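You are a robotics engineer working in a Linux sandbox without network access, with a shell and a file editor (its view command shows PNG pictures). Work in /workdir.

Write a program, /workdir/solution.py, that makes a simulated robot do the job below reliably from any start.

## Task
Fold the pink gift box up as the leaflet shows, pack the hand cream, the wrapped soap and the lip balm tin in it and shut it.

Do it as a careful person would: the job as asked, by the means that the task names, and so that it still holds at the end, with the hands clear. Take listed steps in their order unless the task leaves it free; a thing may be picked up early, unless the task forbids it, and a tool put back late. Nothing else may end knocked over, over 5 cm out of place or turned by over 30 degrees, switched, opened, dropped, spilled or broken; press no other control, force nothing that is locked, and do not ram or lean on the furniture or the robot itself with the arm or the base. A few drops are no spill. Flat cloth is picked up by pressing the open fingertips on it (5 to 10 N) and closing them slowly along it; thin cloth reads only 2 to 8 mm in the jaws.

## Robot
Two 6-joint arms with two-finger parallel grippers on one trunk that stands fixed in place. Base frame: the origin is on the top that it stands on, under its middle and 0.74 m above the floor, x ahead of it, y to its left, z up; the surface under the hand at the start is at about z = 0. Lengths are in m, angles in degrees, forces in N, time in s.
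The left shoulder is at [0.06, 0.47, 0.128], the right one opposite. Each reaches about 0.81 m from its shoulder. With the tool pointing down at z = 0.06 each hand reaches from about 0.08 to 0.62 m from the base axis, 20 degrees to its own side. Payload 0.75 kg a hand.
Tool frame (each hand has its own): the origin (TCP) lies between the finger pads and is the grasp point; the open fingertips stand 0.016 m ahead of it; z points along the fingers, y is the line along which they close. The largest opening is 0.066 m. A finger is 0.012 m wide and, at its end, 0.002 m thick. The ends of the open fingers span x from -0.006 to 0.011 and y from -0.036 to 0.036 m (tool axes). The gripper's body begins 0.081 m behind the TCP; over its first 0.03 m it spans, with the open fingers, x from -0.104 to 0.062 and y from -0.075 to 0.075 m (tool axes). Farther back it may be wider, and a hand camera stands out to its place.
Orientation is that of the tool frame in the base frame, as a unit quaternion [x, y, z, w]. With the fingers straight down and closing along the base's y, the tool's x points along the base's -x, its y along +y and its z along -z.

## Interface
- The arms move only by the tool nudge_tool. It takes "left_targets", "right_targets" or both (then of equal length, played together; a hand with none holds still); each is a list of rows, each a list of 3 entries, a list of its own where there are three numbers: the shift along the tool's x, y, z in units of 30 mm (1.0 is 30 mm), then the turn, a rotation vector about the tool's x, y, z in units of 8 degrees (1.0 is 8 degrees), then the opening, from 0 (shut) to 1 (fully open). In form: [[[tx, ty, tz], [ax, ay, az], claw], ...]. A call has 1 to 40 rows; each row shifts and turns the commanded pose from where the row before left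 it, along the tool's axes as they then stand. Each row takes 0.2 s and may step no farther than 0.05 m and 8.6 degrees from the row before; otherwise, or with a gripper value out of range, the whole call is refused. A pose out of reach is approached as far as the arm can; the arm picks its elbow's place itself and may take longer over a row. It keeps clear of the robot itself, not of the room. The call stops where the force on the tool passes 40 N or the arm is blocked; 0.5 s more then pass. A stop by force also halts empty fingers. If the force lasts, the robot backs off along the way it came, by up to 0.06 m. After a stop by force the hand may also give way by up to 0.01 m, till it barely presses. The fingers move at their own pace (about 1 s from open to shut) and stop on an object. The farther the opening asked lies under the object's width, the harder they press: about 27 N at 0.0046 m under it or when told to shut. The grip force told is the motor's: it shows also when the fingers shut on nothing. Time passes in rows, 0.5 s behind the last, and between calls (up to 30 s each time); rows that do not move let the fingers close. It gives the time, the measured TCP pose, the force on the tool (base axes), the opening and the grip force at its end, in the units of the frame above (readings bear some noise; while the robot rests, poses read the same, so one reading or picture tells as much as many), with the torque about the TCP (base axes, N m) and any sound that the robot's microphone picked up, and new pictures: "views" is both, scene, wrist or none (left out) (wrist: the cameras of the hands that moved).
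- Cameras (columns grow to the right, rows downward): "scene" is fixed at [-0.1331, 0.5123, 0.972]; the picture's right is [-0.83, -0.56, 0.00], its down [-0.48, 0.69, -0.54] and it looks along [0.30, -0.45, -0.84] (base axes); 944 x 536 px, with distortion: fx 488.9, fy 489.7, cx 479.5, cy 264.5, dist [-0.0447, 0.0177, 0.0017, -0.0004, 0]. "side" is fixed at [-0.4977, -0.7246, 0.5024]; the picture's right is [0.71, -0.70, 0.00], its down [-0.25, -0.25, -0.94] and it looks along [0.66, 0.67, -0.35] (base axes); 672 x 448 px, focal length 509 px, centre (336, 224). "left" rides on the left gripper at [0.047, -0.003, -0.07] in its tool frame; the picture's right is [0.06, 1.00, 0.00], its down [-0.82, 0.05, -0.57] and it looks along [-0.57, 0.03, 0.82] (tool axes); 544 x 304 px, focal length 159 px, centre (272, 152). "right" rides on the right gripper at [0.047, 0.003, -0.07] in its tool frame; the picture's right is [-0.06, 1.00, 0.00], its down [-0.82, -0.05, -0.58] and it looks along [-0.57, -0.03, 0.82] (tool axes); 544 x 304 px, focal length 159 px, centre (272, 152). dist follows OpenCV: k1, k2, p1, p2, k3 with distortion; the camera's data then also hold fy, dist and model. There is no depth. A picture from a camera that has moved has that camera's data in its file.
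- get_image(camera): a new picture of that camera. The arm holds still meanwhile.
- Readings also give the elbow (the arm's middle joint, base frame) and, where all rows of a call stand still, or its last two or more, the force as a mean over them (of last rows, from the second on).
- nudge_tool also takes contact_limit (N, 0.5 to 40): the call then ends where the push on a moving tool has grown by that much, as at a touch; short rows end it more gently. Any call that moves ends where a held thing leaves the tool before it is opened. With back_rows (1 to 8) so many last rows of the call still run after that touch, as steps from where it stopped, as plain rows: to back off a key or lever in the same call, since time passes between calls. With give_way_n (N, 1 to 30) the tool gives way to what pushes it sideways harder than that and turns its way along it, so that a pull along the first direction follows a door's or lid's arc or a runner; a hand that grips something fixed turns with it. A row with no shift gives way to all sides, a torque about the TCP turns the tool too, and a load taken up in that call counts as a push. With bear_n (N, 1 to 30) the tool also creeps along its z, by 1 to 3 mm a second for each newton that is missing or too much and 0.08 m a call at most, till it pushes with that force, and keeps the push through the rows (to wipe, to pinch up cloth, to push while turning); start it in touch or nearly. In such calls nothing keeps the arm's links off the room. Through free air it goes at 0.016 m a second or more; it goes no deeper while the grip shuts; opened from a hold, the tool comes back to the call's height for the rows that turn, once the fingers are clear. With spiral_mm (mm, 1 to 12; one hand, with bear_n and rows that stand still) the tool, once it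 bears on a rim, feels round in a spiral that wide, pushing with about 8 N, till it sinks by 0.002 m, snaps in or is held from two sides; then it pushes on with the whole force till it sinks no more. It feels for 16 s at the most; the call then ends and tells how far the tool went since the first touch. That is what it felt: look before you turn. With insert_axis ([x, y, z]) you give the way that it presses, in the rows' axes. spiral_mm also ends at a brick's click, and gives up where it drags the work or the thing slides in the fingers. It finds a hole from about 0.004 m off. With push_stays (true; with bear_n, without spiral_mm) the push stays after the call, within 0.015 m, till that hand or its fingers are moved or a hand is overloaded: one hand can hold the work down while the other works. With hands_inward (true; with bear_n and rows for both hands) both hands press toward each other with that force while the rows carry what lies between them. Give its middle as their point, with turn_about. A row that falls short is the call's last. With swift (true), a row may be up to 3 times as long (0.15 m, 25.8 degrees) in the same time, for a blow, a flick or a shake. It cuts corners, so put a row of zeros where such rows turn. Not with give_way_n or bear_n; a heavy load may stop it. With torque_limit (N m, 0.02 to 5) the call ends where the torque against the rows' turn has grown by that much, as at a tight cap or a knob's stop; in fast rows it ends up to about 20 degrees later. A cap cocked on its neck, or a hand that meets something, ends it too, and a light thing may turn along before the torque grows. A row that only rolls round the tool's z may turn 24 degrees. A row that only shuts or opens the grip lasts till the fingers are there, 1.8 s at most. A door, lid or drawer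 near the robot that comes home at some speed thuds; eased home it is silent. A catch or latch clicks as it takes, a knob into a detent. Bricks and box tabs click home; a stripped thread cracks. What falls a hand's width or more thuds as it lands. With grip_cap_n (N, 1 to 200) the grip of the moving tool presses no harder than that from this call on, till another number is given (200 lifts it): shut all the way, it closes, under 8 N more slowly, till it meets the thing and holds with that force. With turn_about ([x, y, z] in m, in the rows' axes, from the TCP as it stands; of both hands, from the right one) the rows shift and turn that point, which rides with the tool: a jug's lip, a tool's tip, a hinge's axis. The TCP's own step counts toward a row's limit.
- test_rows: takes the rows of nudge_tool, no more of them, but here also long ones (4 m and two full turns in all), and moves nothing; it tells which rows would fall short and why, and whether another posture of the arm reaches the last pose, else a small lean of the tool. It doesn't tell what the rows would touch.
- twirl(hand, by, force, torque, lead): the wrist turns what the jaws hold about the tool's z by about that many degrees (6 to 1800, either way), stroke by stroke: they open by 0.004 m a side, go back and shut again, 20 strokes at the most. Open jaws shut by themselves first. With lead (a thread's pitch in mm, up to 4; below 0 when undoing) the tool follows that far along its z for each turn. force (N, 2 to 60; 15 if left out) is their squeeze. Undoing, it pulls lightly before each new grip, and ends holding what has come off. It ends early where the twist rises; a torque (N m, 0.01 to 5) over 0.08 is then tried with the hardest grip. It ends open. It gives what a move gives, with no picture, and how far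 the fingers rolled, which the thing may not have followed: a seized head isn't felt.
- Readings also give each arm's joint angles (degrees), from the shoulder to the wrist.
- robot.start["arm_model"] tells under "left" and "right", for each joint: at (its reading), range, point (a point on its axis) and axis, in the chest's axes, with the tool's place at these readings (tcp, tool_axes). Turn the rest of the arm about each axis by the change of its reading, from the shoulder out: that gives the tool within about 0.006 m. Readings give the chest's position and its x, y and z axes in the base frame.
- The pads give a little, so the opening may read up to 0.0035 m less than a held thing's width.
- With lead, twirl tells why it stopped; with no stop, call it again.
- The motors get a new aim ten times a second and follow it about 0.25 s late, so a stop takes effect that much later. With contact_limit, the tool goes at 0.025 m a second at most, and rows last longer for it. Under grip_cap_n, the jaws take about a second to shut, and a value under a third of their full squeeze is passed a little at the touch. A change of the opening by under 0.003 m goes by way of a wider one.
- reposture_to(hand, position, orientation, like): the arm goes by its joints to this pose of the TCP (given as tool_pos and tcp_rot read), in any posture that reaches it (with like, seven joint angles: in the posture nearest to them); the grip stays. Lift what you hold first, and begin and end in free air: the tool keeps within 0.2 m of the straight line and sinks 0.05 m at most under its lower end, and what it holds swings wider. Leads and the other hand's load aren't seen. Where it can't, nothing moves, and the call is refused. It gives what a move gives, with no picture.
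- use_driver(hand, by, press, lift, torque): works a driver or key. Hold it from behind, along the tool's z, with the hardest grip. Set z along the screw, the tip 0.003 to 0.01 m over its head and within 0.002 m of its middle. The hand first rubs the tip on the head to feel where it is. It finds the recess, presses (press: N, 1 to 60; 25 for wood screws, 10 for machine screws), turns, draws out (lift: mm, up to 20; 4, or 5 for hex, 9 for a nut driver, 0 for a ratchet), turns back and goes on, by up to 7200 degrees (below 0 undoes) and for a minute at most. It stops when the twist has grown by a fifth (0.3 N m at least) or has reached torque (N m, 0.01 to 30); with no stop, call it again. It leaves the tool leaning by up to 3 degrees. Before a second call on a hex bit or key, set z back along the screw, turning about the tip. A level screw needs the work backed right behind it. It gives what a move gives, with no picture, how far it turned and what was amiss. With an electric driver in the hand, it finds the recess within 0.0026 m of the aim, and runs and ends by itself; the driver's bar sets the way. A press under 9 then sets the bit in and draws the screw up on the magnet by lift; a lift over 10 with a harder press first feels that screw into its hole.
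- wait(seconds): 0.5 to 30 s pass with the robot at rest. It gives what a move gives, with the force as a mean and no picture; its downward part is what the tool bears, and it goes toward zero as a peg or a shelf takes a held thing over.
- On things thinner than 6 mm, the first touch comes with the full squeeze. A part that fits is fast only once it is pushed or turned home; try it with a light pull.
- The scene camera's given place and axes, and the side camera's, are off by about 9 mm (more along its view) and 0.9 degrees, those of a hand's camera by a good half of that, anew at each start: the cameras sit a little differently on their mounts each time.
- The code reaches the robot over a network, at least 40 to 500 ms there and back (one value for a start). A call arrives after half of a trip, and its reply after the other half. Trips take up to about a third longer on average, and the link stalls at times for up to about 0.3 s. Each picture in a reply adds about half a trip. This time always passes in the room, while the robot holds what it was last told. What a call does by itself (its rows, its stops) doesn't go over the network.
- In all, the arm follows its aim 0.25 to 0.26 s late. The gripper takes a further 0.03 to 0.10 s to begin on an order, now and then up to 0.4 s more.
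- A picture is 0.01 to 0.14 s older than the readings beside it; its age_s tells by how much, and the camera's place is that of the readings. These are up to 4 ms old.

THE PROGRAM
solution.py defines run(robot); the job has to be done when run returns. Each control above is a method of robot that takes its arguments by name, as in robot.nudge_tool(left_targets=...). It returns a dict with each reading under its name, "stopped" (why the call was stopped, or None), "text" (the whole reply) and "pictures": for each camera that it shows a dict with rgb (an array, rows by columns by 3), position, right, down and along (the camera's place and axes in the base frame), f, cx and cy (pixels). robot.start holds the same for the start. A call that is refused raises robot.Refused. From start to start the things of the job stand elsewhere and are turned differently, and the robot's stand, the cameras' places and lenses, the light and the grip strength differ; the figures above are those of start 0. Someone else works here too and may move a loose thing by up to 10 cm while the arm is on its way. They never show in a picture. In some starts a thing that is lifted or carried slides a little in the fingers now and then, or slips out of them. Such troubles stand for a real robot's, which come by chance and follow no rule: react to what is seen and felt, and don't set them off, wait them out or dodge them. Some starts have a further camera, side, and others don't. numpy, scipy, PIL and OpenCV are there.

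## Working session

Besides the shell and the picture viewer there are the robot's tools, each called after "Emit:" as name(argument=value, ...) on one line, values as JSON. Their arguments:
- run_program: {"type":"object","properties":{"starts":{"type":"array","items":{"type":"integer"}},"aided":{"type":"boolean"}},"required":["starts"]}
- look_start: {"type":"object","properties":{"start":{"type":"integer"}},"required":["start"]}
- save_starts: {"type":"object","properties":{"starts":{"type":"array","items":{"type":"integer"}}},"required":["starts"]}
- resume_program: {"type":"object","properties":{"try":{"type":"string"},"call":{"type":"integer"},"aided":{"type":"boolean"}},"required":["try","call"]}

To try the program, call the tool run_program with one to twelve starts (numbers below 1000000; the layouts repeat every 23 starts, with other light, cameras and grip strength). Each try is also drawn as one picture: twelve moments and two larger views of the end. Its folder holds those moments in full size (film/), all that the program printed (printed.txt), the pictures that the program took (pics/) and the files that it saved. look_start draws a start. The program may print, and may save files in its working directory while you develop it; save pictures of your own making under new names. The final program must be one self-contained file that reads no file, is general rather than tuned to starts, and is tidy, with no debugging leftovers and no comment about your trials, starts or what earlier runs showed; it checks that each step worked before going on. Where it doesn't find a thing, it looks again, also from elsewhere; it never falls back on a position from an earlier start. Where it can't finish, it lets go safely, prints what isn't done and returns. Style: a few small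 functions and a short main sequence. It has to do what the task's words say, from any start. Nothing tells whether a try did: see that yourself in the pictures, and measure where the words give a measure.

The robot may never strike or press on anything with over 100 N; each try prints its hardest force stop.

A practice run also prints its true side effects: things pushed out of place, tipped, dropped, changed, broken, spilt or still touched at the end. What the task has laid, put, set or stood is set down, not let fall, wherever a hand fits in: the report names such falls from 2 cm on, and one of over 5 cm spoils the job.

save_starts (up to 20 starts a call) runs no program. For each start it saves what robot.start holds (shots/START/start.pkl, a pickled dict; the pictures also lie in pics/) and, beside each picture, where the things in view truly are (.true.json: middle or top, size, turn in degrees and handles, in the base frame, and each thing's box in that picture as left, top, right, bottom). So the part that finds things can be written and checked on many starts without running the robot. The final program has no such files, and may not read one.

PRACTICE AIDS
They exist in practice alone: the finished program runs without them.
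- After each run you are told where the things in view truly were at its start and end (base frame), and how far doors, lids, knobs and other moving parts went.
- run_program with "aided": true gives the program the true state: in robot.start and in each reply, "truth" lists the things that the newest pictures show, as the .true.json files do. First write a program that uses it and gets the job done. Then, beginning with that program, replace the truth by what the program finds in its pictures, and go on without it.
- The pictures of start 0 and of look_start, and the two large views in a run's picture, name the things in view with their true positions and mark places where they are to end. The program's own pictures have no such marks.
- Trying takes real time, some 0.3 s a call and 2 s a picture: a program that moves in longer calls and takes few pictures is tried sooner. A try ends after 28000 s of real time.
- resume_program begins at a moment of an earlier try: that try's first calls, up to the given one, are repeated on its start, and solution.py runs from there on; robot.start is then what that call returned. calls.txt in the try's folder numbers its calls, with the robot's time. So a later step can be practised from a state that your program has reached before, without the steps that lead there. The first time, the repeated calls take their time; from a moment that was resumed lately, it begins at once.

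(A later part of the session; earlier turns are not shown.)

View /workdir/t.png

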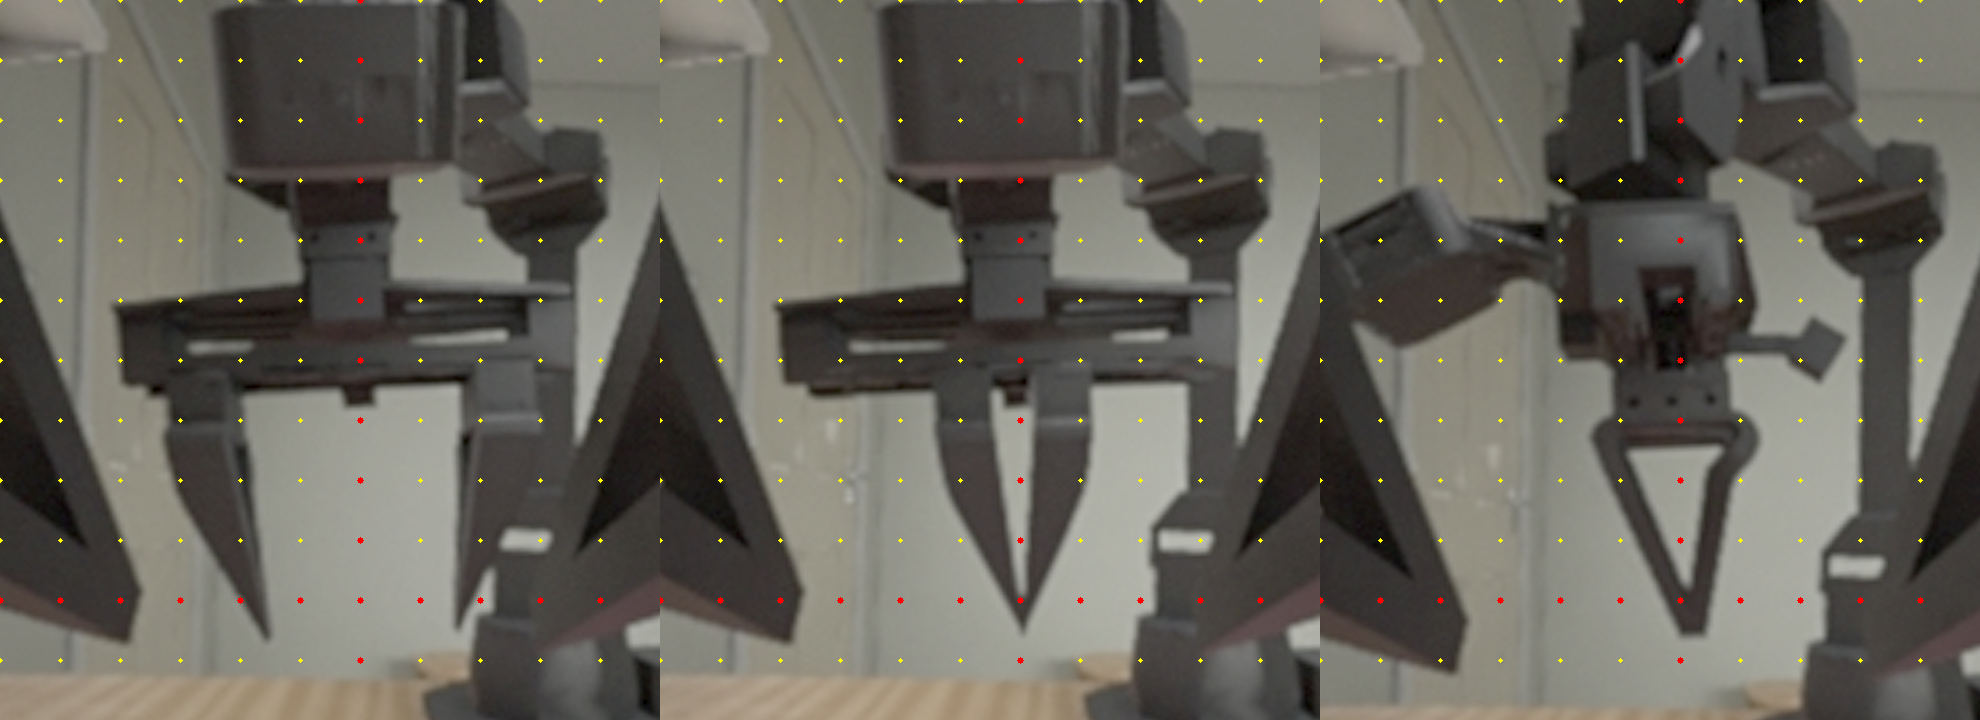

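```bash
mkdir -p /workdir/src && cd /workdir && cat > src/a_arm.py <<'EOF'
"""Folds the pink gift box as its leaflet shows, packs the three gifts and shuts it.

Lengths are in mm, angles in degrees and forces in N.
"""
import cv2
import numpy as np
from scipy.spatial.transform import Rotation

X, Y, Z = np.eye(3)


class Failed(Exception):
    """A step did not work."""


class Stopped(Failed):
    """The robot cut a move short."""


def vec(*values):
    return np.array(values, float)


def unit(v):
    return np.asarray(v, float) / np.linalg.norm(v)


def sin(angle):
    return np.sin(np.radians(angle))


def cos(angle):
    return np.cos(np.radians(angle))


def rot(axis, angle):
    """The matrix of a turn about a unit axis."""
    k = np.array([[0, -axis[2], axis[1]], [axis[2], 0, -axis[0]], [-axis[1], axis[0], 0]])
    return np.eye(3) + sin(angle) * k + (1 - cos(angle)) * k @ k


# ---------------------------------------------------------------- the arms

SHOULDER = {"left": vec(60, 470, 128), "right": vec(60, -470, 128)}
JOINT_AXES = (Z, Y, Y, X, Y, X)
LINKS = (0 * X, vec(59.55, 0, 300), 200 * X, 100 * X, 104.7 * X, 95 * X)
FLANGE = np.column_stack([-Z, Y, X])
JOINT_RANGE = vec((-172, -60, -86, -172, 8, -172), (172, 68, 86, 172, 124, 172))
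STIFFNESS = vec(2400, 7400, 4400, 1900, 1900, 600)  # N mm a degree
FINGERTIPS = vec(2.5, 0, 16)  # midway between them, in the tool's axes
WIDEST = 66


def chain(side, q):
    """TCP, tool axes, and a point on each joint's axis with that axis."""
    p, axes, points, hinges = SHOULDER[side], np.eye(3), [], []
    for axis, link, angle in zip(JOINT_AXES, LINKS, q):
        points.append(p)
        hinges.append(axes @ axis)
        axes = axes @ rot(axis, angle)
        p = p + axes @ link
    return p, axes @ FLANGE, np.array(points), np.array(hinges)


def joints_for(side, p, axes):
    """The joint angles, elbow up, that give this TCP and these tool axes."""
    w = p - 199.7 * axes[:, 2] - SHOULDER[side]
    out, span, upper = np.hypot(w[0], w[1]), np.linalg.norm(w), np.linalg.norm(LINKS[1])
    rise = np.arctan2(w[2], out) + np.arccos(min(1, (upper**2 + span**2 - 300**2) / (2 * upper * span)))
    fore = np.degrees(np.arctan2(w[2] - upper * np.sin(rise), out - upper * np.cos(rise)))
    waist = np.degrees(np.arctan2(w[1], w[0]))
    shoulder = np.degrees(np.arctan2(300, 59.55) - rise)
    m = (rot(Z, waist) @ rot(Y, -fore)).T @ axes @ FLANGE.T
    wrist = np.degrees([np.arctan2(m[1, 0], -m[2, 0]), np.arccos(m[0, 0]), np.arctan2(m[0, 1], m[0, 2])])
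    return vec(waist, shoulder, -fore - shoulder, *wrist)


def friction_band(side, q):
    """By how much the command has to lead each joint to move it backward and forward."""
    p, _, points, hinges = chain(side, q)
    moment = 0.8 * points[2] + 1.5 * points[4] + 0.5 * p - 2.8 * points[0]
    load = abs(np.cross(hinges[1], moment)[2]) * 0.00981
    return (vec(-0.17, -0.5 - 0.198 * load, -0.73, -0.2, -0.22, -0.2),
            vec(0.15, 0.5 - 0.072 * load, 0.07, 0.15, 0.22, 0.2))


class Pose:
    """A hand's aim: the point between its fingertips, its axes, its opening and the force it exerts."""

    def __init__(self, tips, axes, gap, force=(0, 0, 0)):
        self.tips, self.axes, self.gap, self.force = vec(*tips), axes, gap, vec(*force)

    def toward(self, other, part):
        turn = Rotation.from_matrix(self.axes.T @ other.axes).as_rotvec()
        return Pose(self.tips + part * (other.tips - self.tips),
                    self.axes @ Rotation.from_rotvec(part * turn).as_matrix(),
                    self.gap + part * (other.gap - self.gap),
                    self.force + part * (other.force - self.force))

    def steps_to(self, other, pace):
        turn = np.degrees(Rotation.from_matrix(self.axes.T @ other.axes).magnitude())
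        return int(np.ceil(max(np.linalg.norm(other.tips - self.tips) / pace, turn / min(7, pace),
                               abs(other.gap - self.gap) / 12, np.linalg.norm(other.force - self.force) / 4, 1)))

    def shifted(self, by):
        return Pose(self.tips + by, self.axes, self.gap)

    def half_turned(self):
        return Pose(self.tips, self.axes * vec(-1, -1, 1), self.gap, self.force)


class Arm:
    """Turns aims into rows for nudge_tool, allowing for the joints' offsets, friction and softness."""

    def __init__(self, side, reply):
        self.side, self.offsets = side, np.zeros(6)
        self.read(reply)
        self.restart(min(self.width, WIDEST))

    def read(self, reply):
        self.tcp = 1000 * vec(*reply[self.side + "_tool_pos"])
        self.axes = Rotation.from_quat(reply[self.side + "_tcp_rot"]).as_matrix()
        self.q = joints_for(self.side, self.tcp, self.axes)
        self.width = 1000 * reply[self.side + "_grip_width"]
        self.force = vec(*reply[self.side + "_wrist_force"])

    def actual(self):
        p, axes = chain(self.side, self.q + self.offsets)[:2]
        return Pose(p + axes @ FINGERTIPS, axes, self.width)

    def restart(self, gap):
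        """Take the measured pose for the commanded one, as the robot does after a stop."""
        self.sent, self.wanted, self.lead = (self.tcp, self.axes), self.q, np.zeros(6)
        self.aim = self.actual()
        self.aim.gap = gap

    def joints(self, pose):
        return joints_for(self.side, pose.tips - pose.axes @ FINGERTIPS, pose.axes) - self.offsets

    def reaches(self, pose):
        q = self.joints(pose)
        return bool(np.all(q > JOINT_RANGE[0]) and np.all(q < JOINT_RANGE[1]))

    def command(self, pose):
        """The TCP and axes to command next so that the hand comes to this pose."""
        q = self.joints(pose)
        back, forth = friction_band(self.side, q)
        self.lead = np.clip(self.lead + (q - self.wanted) * (forth - back) / 0.25, back, forth)
        self.wanted, self.aim = q, pose
        _, _, points, hinges = chain(self.side, q)
        push = np.cross(hinges, pose.tips - points) @ pose.force / STIFFNESS
        return chain(self.side, q + self.lead + push)[:2]

    def rows_needed(self, command):
        turn = np.degrees(Rotation.from_matrix(self.sent[1].T @ command[1]).magnitude())
        return int(max(np.linalg.norm(command[0] - self.sent[0]) // 48, turn // 8.4)) + 1

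    def rows(self, command, count):
        (p, axes), self.sent = self.sent, command
        turn = Rotation.from_matrix(axes.T @ command[1]).as_rotvec() / count
        claw = float(np.clip(self.aim.gap / WIDEST, 0, 1))
        return [[((axes @ Rotation.from_rotvec(i * turn).as_matrix()).T @ (command[0] - p) / count / 30).tolist(),
                 (np.degrees(turn) / 8).tolist(), claw] for i in range(count)]


class Arms:
    """Both arms, moved singly or together."""

    def __init__(self, robot):
        self.robot, self.reply = robot, robot.start
        self.left, self.right = Arm("left", robot.start), Arm("right", robot.start)

    def move(self, ways, pace=10):
        """Lead each arm of ways through its list of poses, by at most pace mm a row."""
        for arm, way in ways.items():
            if not all(arm.reaches(pose) for pose in way):
                raise Failed(f"the {arm.side} hand can't reach there")
        rows = {arm: [] for arm in ways}
        for goals in zip(*ways.values()):
            legs = [(arm, arm.aim, goal) for arm, goal in zip(ways, goals)]
            steps = max(start.steps_to(goal, pace) for _, start, goal in legs)
            for step in range(1, steps + 1):
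                commands = {arm: arm.command(start.toward(goal, step / steps)) for arm, start, goal in legs}
                count = max(arm.rows_needed(command) for arm, command in commands.items())
                for arm, command in commands.items():
                    rows[arm] += arm.rows(command, count)
        self.send(rows)

    def send(self, rows):
        self.heard = ""
        for first in range(0, max(map(len, rows.values())), 40):
            self.reply = self.robot.nudge_tool(**{arm.side + "_targets": some[first:first + 40] for arm, some in rows.items()})
            self.heard += self.reply["text"]
            cut = self.reply["stopped"] or ("out of reach" in self.reply["text"] and "a pose was out of reach")
            for arm in (self.left, self.right):
                arm.read(self.reply)
                if cut:
                    arm.restart(arm.aim.gap)
            if cut:
                raise Stopped(cut)
EOF
cat > dev/h.py <<'EOF'
# ---- dev harness
import pickle,os
np.set_printoptions(precision=1,suppress=True,linewidth=200)
def log(*a):
    with open('log.txt','a') as f: print(*a,file=f)
TRUTH={}
def things(r):
    T={t['name'].replace('pink gift box','').strip() or 'box':t for t in r.get('truth',[])}; TRUTH.update(T); return T
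def angles(r):
    T=things(r)
    o=' '.join(''.join(w[0] for w in k.split()).upper()+'=%.0f'%t['now'] for k,t in sorted(T.items()) if 'now' in t and abs(t['now'])>1.4)
    if 'box' in T: o+=' box %s'%([round(v*1000) for v in T['box']['centre']]+[round(T['box']['yaw']),T['box']['tilt']])
    return o
class Spy:
    def __init__(s,robot): s.r=robot; s.start=robot.start; s.Refused=robot.Refused; s.n=0; s.last=robot.start; things(s.last)
    def __getattr__(s,k):
        def f(**kw):
            r=getattr(s.r,k)(**kw); s.n+=1; s.last=r; things(r)
            for l in r['text'].split('\n'):
                if not l.startswith(('time','left_','right_','chest','stops so','hardest')) and k!='get_image' and 'picture' not in l: log('   >',s.n,l[:200])
            return r
        return f
EOF
cat > dev/j0.py <<'EOF'
class Job:
    def __init__(s,robot):
        s.robot=Spy(robot); s.arms=Arms(s.robot); s.update()
        s.pole=1 if s.R[0,0]<0 else -1
        s.F,s.B=(s.arms.left,s.arms.right)[::s.pole]
        if robot.start['time']>0:
            st=pickle.load(open('/workdir/dev/state/%.1f.pkl'%robot.start['time'],'rb'))
            for a,d in zip((s.F,s.B),st): a.sent,a.wanted,a.lead=d[:3]; a.aim=Pose(*d[3])
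    def mark(s,tag):
        os.makedirs('state',exist_ok=True); log('MARK',tag,'call',s.robot.n,'t',s.arms.reply['time'],angles(s.robot.last))
        pickle.dump([(a.sent,a.wanted,a.lead,(a.aim.tips,a.aim.axes,a.aim.gap,a.aim.force)) for a in (s.F,s.B)],open('state/%.1f.pkl'%s.arms.reply['time'],'wb'))
    def update(s):
        b=TRUTH['inside']; s.c=vec(*b['top'][:2],0)*1000; s.R=rot(Z,b['yaw'])
    def pic(s,*cams):
        for c in cams or ('scene',): s.robot.get_image(camera=c)
        s.update()
    def pose(s,at,down,across,gap=0,force=(0,0,0),finger=0):
        z=unit(down); y=unit(vec(*across)-z*(z@across)); 
        return Pose(s.c+s.R@(vec(*at)+finger*y*gap/2),s.R@np.column_stack([np.cross(y,z),y,z]),gap,s.R@vec(*force))
    def follow(s,start,way):
        out=[]
        for p in way:
            start=p if p.axes[:,1]@start.axes[:,1]+p.axes[:,0]@start.axes[:,0]>0 else p.half_turned(); out.append(start)
        return out
    def go(s,arm,*way,pace=10): s.arms.move({arm:s.follow(arm.aim,way)},pace)
    def both(s,fw,bw,pace=10): s.arms.move({s.F:s.follow(s.F.aim,fw),s.B:s.follow(s.B.aim,bw)},pace)
    def travel(s,arm,goal,height=90,then=()):
        goal=min((goal,goal.half_turned()),key=lambda g:max(abs(arm.joints(p)[5]) for p in s.follow(g,[g,*then])))
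        a=arm.aim.shifted(Z*max(0,height-arm.aim.tips[2])); b=goal.shifted(Z*max(0,height-goal.tips[2]))
        qa,qb=arm.joints(a),arm.joints(b); way=[arm.aim.shifted(0*Z),a]
        for t in (1/3,2/3):
            p=a.toward(b,t); p.axes=chain(arm.side,qa+t*(qb-qa)+arm.offsets)[1]; way.append(p)
        s.arms.move({arm:way+[b,goal]},30)
    def show(s,tag,arm):
        w=s.R.T@(arm.aim.tips-s.c); log(tag,'FB'[arm is s.B],'want',w,'err',s.R.T@(arm.actual().tips-s.c)-w,'w %.1f'%arm.width,'F',s.R.T@arm.force,angles(s.robot.last))
    def end(s,arm): return 1 if arm is s.B else -1
    def hold(s,arm,x,y,lean=45,force=18):
        d=(0,-s.end(arm)*sin(lean),-cos(lean))
        s.travel(arm,s.pose((x,y,25),d,X))
        s.go(arm,s.pose((x,y,6),d,X),s.pose((x,y,5),d,X,0,(0,0,-force)),pace=6); s.show('hold',arm); s.update()
    def drag(s,c,yaw):
        P=lambda z,f:[s.pose((0,y,z),(0,-0.25*np.sign(y),-1),X,0,(0,0,-f)) for y in (-110,170)]
        for a,p in zip((s.F,s.B),P(25,0)): s.travel(a,p,120)
        s.both(*zip(P(4,0),P(3,7)),pace=6); s.show('drag',s.F); s.show('drag',s.B)
        c0,y0=s.c,np.degrees(np.arctan2(s.R[1,0],s.R[0,0])); dy=(yaw-y0+180)%360-180; W=[]
        for t in np.linspace(0,1,5)[1:]:
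            s.c,s.R=c0+t*(c-c0),rot(Z,y0+t*dy); W.append(P(3,7))
        s.both(*zip(*W),pace=6); s.show('drag',s.F); s.show('drag',s.B)
        s.both(*zip(P(4,0),P(40,0)),pace=8); s.update(); s.show('drag',s.F)
    def side(s,sx,arm,holder):
        e=s.end(arm); s.hold(holder,-sx*35,-e*15); y=e*35; name='left side' if sx<0 else 'right side'
        def at(r,a,push=0,z=0,gap=66,lean=10,fold=0):
            out=vec(sx*cos(a),0,sin(a)); up=vec(-sx*sin(a),0,cos(a))
            return s.pose(vec(sx*81.5,y,z)+r*out,(-sx*sin(lean),-e*0.25*min(1,a/90),-cos(lean)),-sx*X,gap,-push*out+fold*up,1)
        s.travel(arm,at(57,0,z=20))
        for k in range(4):
            s.update(); a0=TRUTH[name]['now']
            s.go(arm,at(57,0,z=5),at(56,0,z=-1),pace=5); s.show(' down',arm)
            if a0>4: break
            s.go(arm,at(50,0,z=-1),at(50,0,10,z=-1),pace=3); s.show(' in',arm)
            s.go(arm,*[at(50,a,10,fold=min(3,a/5)) for a in (5,12)],pace=1.5); s.show(' lift',arm)
            s.go(arm,*[at(50,a,10,fold=3) for a in (20,30)],pace=2); s.show(' lift',arm)
            s.go(arm,at(50,30),at(62,20)); s.show(' free',arm)
        s.go(arm,at(48,0,4,z=-1),pace=3)
        s.go(arm,*[at(47,a,5,fold=min(3,a/5)) for a in (10,20,30,45)],pace=4); s.show(' lift2',arm)
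        s.go(arm,at(58,25),at(54,5),at(42,8))
        s.go(arm,*[at(39,a,0,fold=3,gap=66-min(a,90)*0.4) for a in (20,40,60,80,100,120,135)],pace=6); s.show(' over',arm)
        s.go(arm,*[at(39,140,0,fold=8,gap=30)]*10); s.show(' over',arm)
        s.go(arm,*[at(41,a,gap=30) for a in (120,90,65)],at(41,65,gap=30,z=50)); s.show(' free',arm); s.update()
EOF
cat > dev/e1.py <<'EOF'
def run(robot):
    j=Job(robot)
    j.travel(j.B,j.pose((0,200,200),-Z,X),200); j.travel(j.F,j.pose((0,-150,200),-Z,X),200); j.pic('left')
    j.drag(vec(185,-45*j.pole,0),90+90*j.pole); j.mark('dragged')
    j.side(-j.pole,j.F,j.B); j.mark('side1')
    j.travel(j.B,j.pose((60,120,90),-Z,X))
    j.side(j.pole,j.B,j.F); j.mark('side2')
    j.pic()
EOF
cat > mk.sh <<'EOF'
#!/bin/sh
cd /workdir; mkdir -p dev/state; for d in $(ls -d runs/*/state 2>/dev/null|tail -3); do cp $d/* dev/state/; done
cat src/a_arm.py dev/h.py dev/j0.py dev/e1.py > solution.py
EOF
cat > lg.sh <<'EOF'
#!/bin/sh
cd /workdir; d=$(ls -d runs/*|tail -1); echo $d; cut -c1-${1:-190} $d/log.txt; tail -5 $d/printed.txt 2>/dev/null
EOF
chmod +x mk.sh lg.sh; ./mk.sh
```

```text
(no output)
```

Emit:
run_program(starts=[5], aided=true)

```text
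start 5: the program crashed; ended at 101 s after 38 calls; force stops 0; side effects: none; picture: runs/024_start5/film.png
truly, at the start (base frame, m): pink gift box middle [0.166, -0.078, 0.002], turned -175.0 degrees; hand cream middle [0.233, 0.257, 0.019], turned -99.0 degrees; pink gift box inside top [0.166, -0.079, 0.003], turned -175.0 degrees; wrapped soap middle [0.16, 0.268, 0.019], turned -99.0 degrees; lip balm tin middle [0.085, 0.28, 0.019], turned -99.0 degrees; pink gift box left front ear middle [0.264, 0.043, 0.002], turned to -0.0 degrees (shut 90.0, open 0.0); pink gift box left side middle [0.273, -0.069, 0.002], turned to -0.0 degrees (shut 90.0, open 0.0); gift box leaflet middle [0.501, 0.029, 0.133], turned -83.0 degrees; pink gift box front wall middle [0.157, 0.034, 0.002], turned to -0.0 degrees (shut 90.0, open 0.0); pink gift box wall top middle [0.155, 0.063, 0.002], turned to -0.0 degrees (shut 90.0, open 0.0); pink gift box inner wall middle [0.153, 0.091, 0.002], turned to -0.0 degrees (shut 90.0, open 0.0); pink gift box left back ear middle [0.282, -0.181, 0.002], turned to 0.0 degrees (shut 90.0, open 0.0); pink gift box back wall middle [0.175, -0.19, 0.002], turned to -0.0 degrees (shut 90.0, open 0.0); pink gift box right front ear middle [0.05, 0.026, 0.002], turned to -0.0 degrees (shut 90.0, open 0.0); pink gift box right side middle [0.059, -0.086, 0.002], turned to -0.0 degrees (shut 90.0, open 0.0); gift goods board middle [0.158, 0.268, 0.005], turned -99.0 degrees
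truly, at the end (base frame, m): pink gift box middle [0.147, -0.057, 0.002], turned -170.0 degrees; hand cream middle [0.233, 0.257, 0.019], turned -99.0 degrees; pink gift box inside top [0.147, -0.058, 0.003], turned -170.0 degrees; wrapped soap middle [0.16, 0.268, 0.019], turned -99.0 degrees; lip balm tin middle [0.085, 0.28, 0.019], turned -99.0 degrees; pink gift box left side middle [0.253, -0.039, 0.002], turned to 0.0 degrees (shut 90.0, open 0.0); pink gift box right back ear middle [0.06, -0.185, 0.002], turned to 0.1 degrees (shut 90.0, open 0.0); pink gift box back wall middle [0.166, -0.167, 0.002], turned to 0.0 degrees (shut 90.0, open 0.0); pink gift box left front ear middle [0.234, 0.072, 0.002], turned to 0.1 degrees (shut 90.0, open 0.0); pink gift box right lid wing middle [0.089, -0.292, 0.002], turned to 0.0 degrees (shut 90.0, open 0.0); pink gift box lid middle [0.184, -0.273, 0.002], turned to -0.0 degrees (shut 90.0, open 0.0); pink gift box front wall middle [0.128, 0.054, 0.002], turned to 0.0 degrees (shut 90.0, open 0.0); pink gift box right side middle [0.042, -0.075, 0.002], turned to 0.1 degrees (shut 90.0, open 0.0); pink gift box left back ear middle [0.271, -0.149, 0.002], turned to 0.1 degrees (shut 90.0, open 0.0); pink gift box wall top middle [0.124, 0.082, 0.002], turned to 0.4 degrees (shut 90.0, open 0.0); pink gift box inner wall middle [0.119, 0.11, 0.002], turned to -0.0 degrees (shut 90.0, open 0.0)
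truly, parts that move: pink gift box left front ear turns from 90 (shut) to 0 (open) degrees: -0 at the start, -0 to 0.1 on the way, 0.1 at the end; pink gift box left side turns from 90 (shut) to 0 (open) degrees: -0 at the start, -0 to 0.1 on the way, 0 at the end; pink gift box front wall turns from 90 (shut) to 0 (open) degrees: -0 at the start, -0.1 to 0.1 on the way, 0 at the end; pink gift box wall top turns from 90 (shut) to 0 (open) degrees: -0 at the start, -0 to 0.4 on the way, 0.4 at the end; pink gift box inner wall turns from 90 (shut) to 0 (open) degrees: -0 at the start, -0 to -0 on the way, -0 at the end; pink gift box left back ear turns from 90 (shut) to 0 (open) degrees: 0 at the start, 0 to 0.1 on the way, 0.1 at the end; pink gift box back wall turns from 90 (shut) to 0 (open) degrees: -0 at the start, -0 to -0 on the way, 0 at the end; pink gift box right front ear turns from 90 (shut) to 0 (open) degrees: -0 at the start, -0 to -0 on the way, 0 at the end
Traceback (most recent call last):
  File "solution.py", line 298, in run
    j.side(j.pole,j.B,j.F); j.mark('side2')
    ~~~~~~^^^^^^^^^^^^^^^^
  File "solution.py", line 273, in side
    e=s.end(arm); s.hold(holder,-sx*35,-e*15); y=e*35; name='left side' if sx<0 else 'right side'
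                  ~~~~~~^^^^^^^^^^^^^^^^^^^^^
  File "solution.py", line 261, in hold
    s.travel(arm,s.pose((x,y,25),d,X))
    ~~~~~~~~^^^^^^^^^^^^^^^^^^^^^^^^^^
  File "solution.py", line 255, in travel
    s.arms.move({arm:way+[b,goal]},30)
    ~~~~~~~~~~~^^^^^^^^^^^^^^^^^^^^^^^
  File "solution.py", line 177, in move
    raise Failed(f"the {arm.side} hand can't reach there")
<run_path>.Failed: the left hand can't reach there
```

```bash
/workdir/lg.sh
```

```text
runs/024_start5
   > 1 right joints allow a turn about the tool's z of: [210.0, -130.0]
   > 2 left joints allow a turn about the tool's z of: [160.0, -180.0]
   > 4 left joints allow a turn about the tool's z of: [160.0, -180.0]
   > 5 right joints allow a turn about the tool's z of: [220.0, -120.0]
   > 6 left joints allow a turn about the tool's z of: [160.0, -180.0]
   > 6 right joints allow a turn about the tool's z of: [230.0, -120.0]
drag F want [   0. -110.    3.] err [-1.9  0.4  3.8] w 0.0 F [-1.2 -2.1 17.2]  box [166, -78, 2, -175, 0]
drag B want [ -0. 170.   3.] err [ 0.5 -0.2  1.9] w 0.1 F [-0.4  0.2  2.5]  box [166, -78, 2, -175, 0]
   > 7 left joints allow a turn about the tool's z of: [150.0, -200.0]
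   > 7 right joints allow a turn about the tool's z of: [220.0, -130.0]
drag F want [  -0. -110.    3.] err [0.6 0.4 3.7] w 0.0 F [0.2 4.5 3.3]  box [179, -54, 2, -178, 0]
drag B want [ -0. 170.   3.] err [-0.   1.2  2.9] w 0.1 F [0.7 2.  0.7]  box [179, -54, 2, -178, 0]
   > 8 left joints allow a turn about the tool's z of: [150.0, -190.0]
   > 8 right joints allow a turn about the tool's z of: [210.0, -130.0]
drag F want [  -9.2 -119.8   40. ] err [-3.   0.1  1. ] w 0.0 F [ 0.   0.8 -2.3]  box [180, -53, 2, -178, 0]
MARK dragged call 8 t 20.3  box [180, -53, 2, -178, 0]
   > 9 right joints allow a turn about the tool's z of: [130.0, -220.0]
   > 10 right joints allow a turn about the tool's z of: [140.0, -210.0]
hold B want [35. 15.  5.] err [ 1.   6.1 -2.9] w 0.1 F [0.  0.1 7. ]  box [180, -53, 2, -178, 0]
   > 11 left joints allow a turn about the tool's z of: [140.0, -200.0]
   > 12 left joints allow a turn about the tool's z of: [140.0, -200.0]
 down F want [-105.   -35.     4.7] err [-2.4  1.7  4.3] w 66.1 F [-0.1  1.   1.7]  box [180, -53, 2, -178, 0]
   > 13 left joints allow a turn about the tool's z of: [140.0, -200.0]
 in F want [-99.  -35.    4.7] err [9.6 4.1 3.2] w 66.1 F [-5.5  1.8 -0.7]  box [172, -54, 2, -177, 0]
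   > 14 left joints allow a turn about the tool's z of: [140.0, -200.0]
 lift F want [-97.9 -35.2  16.1] err [20.1  6.9  2.5] w 66.1 F [-3.6  5.3  0.1]  box [171, -54, 2, -176, 0]
   > 15 left joints allow a turn about the tool's z of: [140.0, -200.0]
 lift F want [-92.3 -35.5  30.7] err [19.6  4.6 -1.2] w 66.1 F [-3.1  5.3 -0.9]  box [171, -54, 2, -176, 0]
   > 16 left joints allow a turn about the tool's z of: [140.0, -200.0]
 free F want [-107.3  -35.3   26.9] err [-2.9 -0.   4. ] w 66.1 F [ 2.9 -4.8  0. ]  box [171, -54, 2, -176, 0]
   > 17 left joints allow a turn about the tool's z of: [150.0, -200.0]
 down F want [-105.   -35.     4.7] err [-1.7 -0.6  2.6] w 66.1 F [ 0.3 -1.8  0.5]  box [171, -54, 2, -176, 0]
   > 18 left joints allow a turn about the tool's z of: [150.0, -200.0]
 in F want [-99.  -35.    4.7] err [9.9 3.4 3.2] w 66.1 F [-6.5  5.  -1.7]  box [164, -54, 2, -175, 0]
   > 19 left joints allow a turn about the tool's z of: [150.0, -200.0]
 lift F want [-97.9 -35.2  16.1] err [20.7  5.3  2.7] w 66.1 F [-2.2  6.   0. ]  box [163, -54, 2, -174, 0]
   > 20 left joints allow a turn about the tool's z of: [140.0, -200.0]
 lift F want [-92.3 -35.5  30.7] err [19.5  3.9  0.3] w 66.1 F [-2.9  6.2 -0.5]  box [163, -54, 2, -174, 0]
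   > 21 left joints allow a turn about the tool's z of: [140.0, -200.0]
 free F want [-107.3  -35.3   26.9] err [-2.4  1.1  4.5] w 66.1 F [ 2.5 -5.6 -0.3]  box [163, -54, 2, -174, 0]
   > 22 left joints allow a turn about the tool's z of: [150.0, -190.0]
 down F want [-105.   -35.     4.7] err [-3.9 -0.2  4.7] w 66.1 F [-0.2  0.   0.2]  box [163, -54, 2, -174, 0]
   > 23 left joints allow a turn about the tool's z of: [150.0, -190.0]
 in F want [-99.  -35.    4.7] err [9.3 2.5 4.1] w 66.1 F [-5.3  2.5 -1.2]  box [156, -55, 2, -172, 0]
   > 24 left joints allow a turn about the tool's z of: [150.0, -190.0]
 lift F want [-97.9 -35.2  16.1] err [19.8  4.2  3.7] w 66.1 F [-2.2  5.3  0.1]  box [155, -55, 2, -172, 0]
   > 25 left joints allow a turn about the tool's z of: [150.0, -200.0]
 lift F want [-92.3 -35.5  30.7] err [21.   3.3  1.2] w 66.1 F [-2.1  4.5 -0.5]  box [155, -55, 2, -172, 0]
   > 26 left joints allow a turn about the tool's z of: [150.0, -200.0]
 free F want [-107.3  -35.3   26.9] err [-1.9  0.6  6. ] w 66.1 F [ 2.4 -5.3 -1.3]  box [155, -55, 2, -172, 0]
   > 27 left joints allow a turn about the tool's z of: [150.0, -190.0]
 down F want [-105.   -35.     4.7] err [-3.8  1.6  5.3] w 66.1 F [-0.6 -0.4  1. ]  box [155, -55, 2, -172, 0]
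   > 28 left joints allow a turn about the tool's z of: [150.0, -190.0]
 in F want [-99.  -35.    4.7] err [9.1 2.9 3.6] w 66.1 F [-6.3  4.7  0.1]  box [148, -57, 2, -171, 0]
   > 29 left joints allow a turn about the tool's z of: [150.0, -190.0]
 lift F want [-97.9 -35.2  16.1] err [20.6  3.8  3.4] w 66.1 F [-1.7  5.6 -1.3]  box [147, -57, 2, -170, 0]
   > 30 left joints allow a turn about the tool's z of: [150.0, -190.0]
 lift F want [-92.3 -35.5  30.7] err [20.9  2.5  1. ] w 66.1 F [-1.2  4.3 -0.9]  box [147, -57, 2, -170, 0]
   > 31 left joints allow a turn about the tool's z of: [150.0, -190.0]
 free F want [-107.3  -35.3   26.9] err [-0.9 -0.6  4.2] w 66.1 F [ 2.  -4.3 -0.2]  box [147, -57, 2, -170, 0]
   > 32 left joints allow a turn about the tool's z of: [150.0, -190.0]
   > 33 left joints allow a turn about the tool's z of: [150.0, -190.0]
 lift2 F want [-82.2 -35.7  38.9] err [9.9 1.4 1.8] w 66.1 F [-2.2  4.4 -0.3]  box [147, -57, 2, -170, 0]
   > 34 left joints allow a turn about the tool's z of: [150.0, -190.0]
   > 35 left joints allow a turn about the tool's z of: [150.0, -190.0]
 over F want [-39.1 -35.6  30. ] err [ 1.3 -0.2  1.1] w 30.3 F [-0.8  0.9  1.4]  box [147, -57, 2, -170, 0]
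   > 36 left joints allow a turn about the tool's z of: [150.0, -190.0]
 over F want [-36.8 -35.6  27.5] err [ 7.8 -1.  -2.8] w 30.3 F [ 1.  -0.2  0.9]  box [147, -57, 2, -170, 0]
   > 37 left joints allow a turn about the tool's z of: [150.0, -190.0]
 free F want [-84.  -35.5  89.7] err [-1.7  0.8  3. ] w 30.3 F [-0.1  0.1 -2.2]  box [147, -57, 2, -170, 0]
MARK side1 call 37 t 92.8  box [147, -57, 2, -170, 0]
   > 38 right joints allow a turn about the tool's z of: [190.0, -150.0]
    s.arms.move({arm:way+[b,goal]},30)
    ~~~~~~~~~~~^^^^^^^^^^^^^^^^^^^^^^^
  File "solution.py", line 177, in move
    raise Failed(f"the {arm.side} hand can't reach there")
<run_path>.Failed: the left hand can't reach there
```

```bash
cd /workdir && ls && cat mk.sh lg.sh && cat src/a_arm.py
```

```text
dev
leaf.py
lg.sh
lst.py
lst2.py
m0.png
m1.png
mk.sh
mont.py
pics
runs
shots
solution.py
src
start0
t.png
#!/bin/sh
cd /workdir; mkdir -p dev/state; for d in $(ls -d runs/*/state 2>/dev/null|tail -3); do cp $d/* dev/state/; done
cat src/a_arm.py dev/h.py dev/j0.py dev/e1.py > solution.py
#!/bin/sh
cd /workdir; d=$(ls -d runs/*|tail -1); echo $d; cut -c1-${1:-190} $d/log.txt; tail -5 $d/printed.txt 2>/dev/null
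"""Folds the pink gift box as its leaflet shows, packs the three gifts and shuts it.

Lengths are in mm, angles in degrees and forces in N.
"""
import cv2
import numpy as np
from scipy.spatial.transform import Rotation

X, Y, Z = np.eye(3)


class Failed(Exception):
    """A step did not work."""


class Stopped(Failed):
    """The robot cut a move short."""


def vec(*values):
    return np.array(values, float)


def unit(v):
    return np.asarray(v, float) / np.linalg.norm(v)


def sin(angle):
    return np.sin(np.radians(angle))


def cos(angle):
    return np.cos(np.radians(angle))


def rot(axis, angle):
    """The matrix of a turn about a unit axis."""
    k = np.array([[0, -axis[2], axis[1]], [axis[2], 0, -axis[0]], [-axis[1], axis[0], 0]])
    return np.eye(3) + sin(angle) * k + (1 - cos(angle)) * k @ k


# ---------------------------------------------------------------- the arms

SHOULDER = {"left": vec(60, 470, 128), "right": vec(60, -470, 128)}
JOINT_AXES = (Z, Y, Y, X, Y, X)
LINKS = (0 * X, vec(59.55, 0, 300), 200 * X, 100 * X, 104.7 * X, 95 * X)
FLANGE = np.column_stack([-Z, Y, X])
JOINT_RANGE = vec((-172, -60, -86, -172, 8, -172), (172, 68, 86, 172, 124, 172))
STIFFNESS = vec(2400, 7400, 4400, 1900, 1900, 600)  # N mm a degree
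FINGERTIPS = vec(2.5, 0, 16)  # midway between them, in the tool's axes
WIDEST = 66


def chain(side, q):
    """TCP, tool axes, and a point on each joint's axis with that axis."""
    p, axes, points, hinges = SHOULDER[side], np.eye(3), [], []
    for axis, link, angle in zip(JOINT_AXES, LINKS, q):
        points.append(p)
        hinges.append(axes @ axis)
        axes = axes @ rot(axis, angle)
        p = p + axes @ link
    return p, axes @ FLANGE, np.array(points), np.array(hinges)


def joints_for(side, p, axes):
    """The joint angles, elbow up, that give this TCP and these tool axes."""
    w = p - 199.7 * axes[:, 2] - SHOULDER[side]
    out, span, upper = np.hypot(w[0], w[1]), np.linalg.norm(w), np.linalg.norm(LINKS[1])
    rise = np.arctan2(w[2], out) + np.arccos(min(1, (upper**2 + span**2 - 300**2) / (2 * upper * span)))
    fore = np.degrees(np.arctan2(w[2] - upper * np.sin(rise), out - upper * np.cos(rise)))
    waist = np.degrees(np.arctan2(w[1], w[0]))
    shoulder = np.degrees(np.arctan2(300, 59.55) - rise)
    m = (rot(Z, waist) @ rot(Y, -fore)).T @ axes @ FLANGE.T
    wrist = np.degrees([np.arctan2(m[1, 0], -m[2, 0]), np.arccos(m[0, 0]), np.arctan2(m[0, 1], m[0, 2])])
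    return vec(waist, shoulder, -fore - shoulder, *wrist)


def friction_band(side, q):
    """By how much the command has to lead each joint to move it backward and forward."""
    p, _, points, hinges = chain(side, q)
    moment = 0.8 * points[2] + 1.5 * points[4] + 0.5 * p - 2.8 * points[0]
    load = abs(np.cross(hinges[1], moment)[2]) * 0.00981
    return (vec(-0.17, -0.5 - 0.198 * load, -0.73, -0.2, -0.22, -0.2),
            vec(0.15, 0.5 - 0.072 * load, 0.07, 0.15, 0.22, 0.2))


class Pose:
    """A hand's aim: the point between its fingertips, its axes, its opening and the force it exerts."""

    def __init__(self, tips, axes, gap, force=(0, 0, 0)):
        self.tips, self.axes, self.gap, self.force = vec(*tips), axes, gap, vec(*force)

    def toward(self, other, part):
        turn = Rotation.from_matrix(self.axes.T @ other.axes).as_rotvec()
        return Pose(self.tips + part * (other.tips - self.tips),
                    self.axes @ Rotation.from_rotvec(part * turn).as_matrix(),
                    self.gap + part * (other.gap - self.gap),
                    self.force + part * (other.force - self.force))

    def steps_to(self, other, pace):
        turn = np.degrees(Rotation.from_matrix(self.axes.T @ other.axes).magnitude())
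        return int(np.ceil(max(np.linalg.norm(other.tips - self.tips) / pace, turn / min(7, pace),
                               abs(other.gap - self.gap) / 12, np.linalg.norm(other.force - self.force) / 4, 1)))

    def shifted(self, by):
        return Pose(self.tips + by, self.axes, self.gap)

    def half_turned(self):
        return Pose(self.tips, self.axes * vec(-1, -1, 1), self.gap, self.force)


class Arm:
    """Turns aims into rows for nudge_tool, allowing for the joints' offsets, friction and softness."""

    def __init__(self, side, reply):
        self.side, self.offsets = side, np.zeros(6)
        self.read(reply)
        self.restart(min(self.width, WIDEST))

    def read(self, reply):
        self.tcp = 1000 * vec(*reply[self.side + "_tool_pos"])
        self.axes = Rotation.from_quat(reply[self.side + "_tcp_rot"]).as_matrix()
        self.q = joints_for(self.side, self.tcp, self.axes)
        self.width = 1000 * reply[self.side + "_grip_width"]
        self.force = vec(*reply[self.side + "_wrist_force"])

    def actual(self):
        p, axes = chain(self.side, self.q + self.offsets)[:2]
        return Pose(p + axes @ FINGERTIPS, axes, self.width)

    def restart(self, gap):
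        """Take the measured pose for the commanded one, as the robot does after a stop."""
        self.sent, self.wanted, self.lead = (self.tcp, self.axes), self.q, np.zeros(6)
        self.aim = self.actual()
        self.aim.gap = gap

    def joints(self, pose):
        return joints_for(self.side, pose.tips - pose.axes @ FINGERTIPS, pose.axes) - self.offsets

    def reaches(self, pose):
        q = self.joints(pose)
        return bool(np.all(q > JOINT_RANGE[0]) and np.all(q < JOINT_RANGE[1]))

    def command(self, pose):
        """The TCP and axes to command next so that the hand comes to this pose."""
        q = self.joints(pose)
        back, forth = friction_band(self.side, q)
        self.lead = np.clip(self.lead + (q - self.wanted) * (forth - back) / 0.25, back, forth)
        self.wanted, self.aim = q, pose
        _, _, points, hinges = chain(self.side, q)
        push = np.cross(hinges, pose.tips - points) @ pose.force / STIFFNESS
        return chain(self.side, q + self.lead + push)[:2]

    def rows_needed(self, command):
        turn = np.degrees(Rotation.from_matrix(self.sent[1].T @ command[1]).magnitude())
        return int(max(np.linalg.norm(command[0] - self.sent[0]) // 48, turn // 8.4)) + 1

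    def rows(self, command, count):
        (p, axes), self.sent = self.sent, command
        turn = Rotation.from_matrix(axes.T @ command[1]).as_rotvec() / count
        claw = float(np.clip(self.aim.gap / WIDEST, 0, 1))
        return [[((axes @ Rotation.from_rotvec(i * turn).as_matrix()).T @ (command[0] - p) / count / 30).tolist(),
                 (np.degrees(turn) / 8).tolist(), claw] for i in range(count)]


class Arms:
    """Both arms, moved singly or together."""

    def __init__(self, robot):
        self.robot, self.reply = robot, robot.start
        self.left, self.right = Arm("left", robot.start), Arm("right", robot.start)

    def move(self, ways, pace=10):
        """Lead each arm of ways through its list of poses, by at most pace mm a row."""
        for arm, way in ways.items():
            if not all(arm.reaches(pose) for pose in way):
                raise Failed(f"the {arm.side} hand can't reach there")
        rows = {arm: [] for arm in ways}
        for goals in zip(*ways.values()):
            legs = [(arm, arm.aim, goal) for arm, goal in zip(ways, goals)]
            steps = max(start.steps_to(goal, pace) for _, start, goal in legs)
            for step in range(1, steps + 1):
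                commands = {arm: arm.command(start.toward(goal, step / steps)) for arm, start, goal in legs}
                count = max(arm.rows_needed(command) for arm, command in commands.items())
                for arm, command in commands.items():
                    rows[arm] += arm.rows(command, count)
        self.send(rows)

    def send(self, rows):
        self.heard = ""
        for first in range(0, max(map(len, rows.values())), 40):
            self.reply = self.robot.nudge_tool(**{arm.side + "_targets": some[first:first + 40] for arm, some in rows.items()})
            self.heard += self.reply["text"]
            cut = self.reply["stopped"] or ("out of reach" in self.reply["text"] and "a pose was out of reach")
            for arm in (self.left, self.right):
                arm.read(self.reply)
                if cut:
                    arm.restart(arm.aim.gap)
            if cut:
                raise Stopped(cut)
```

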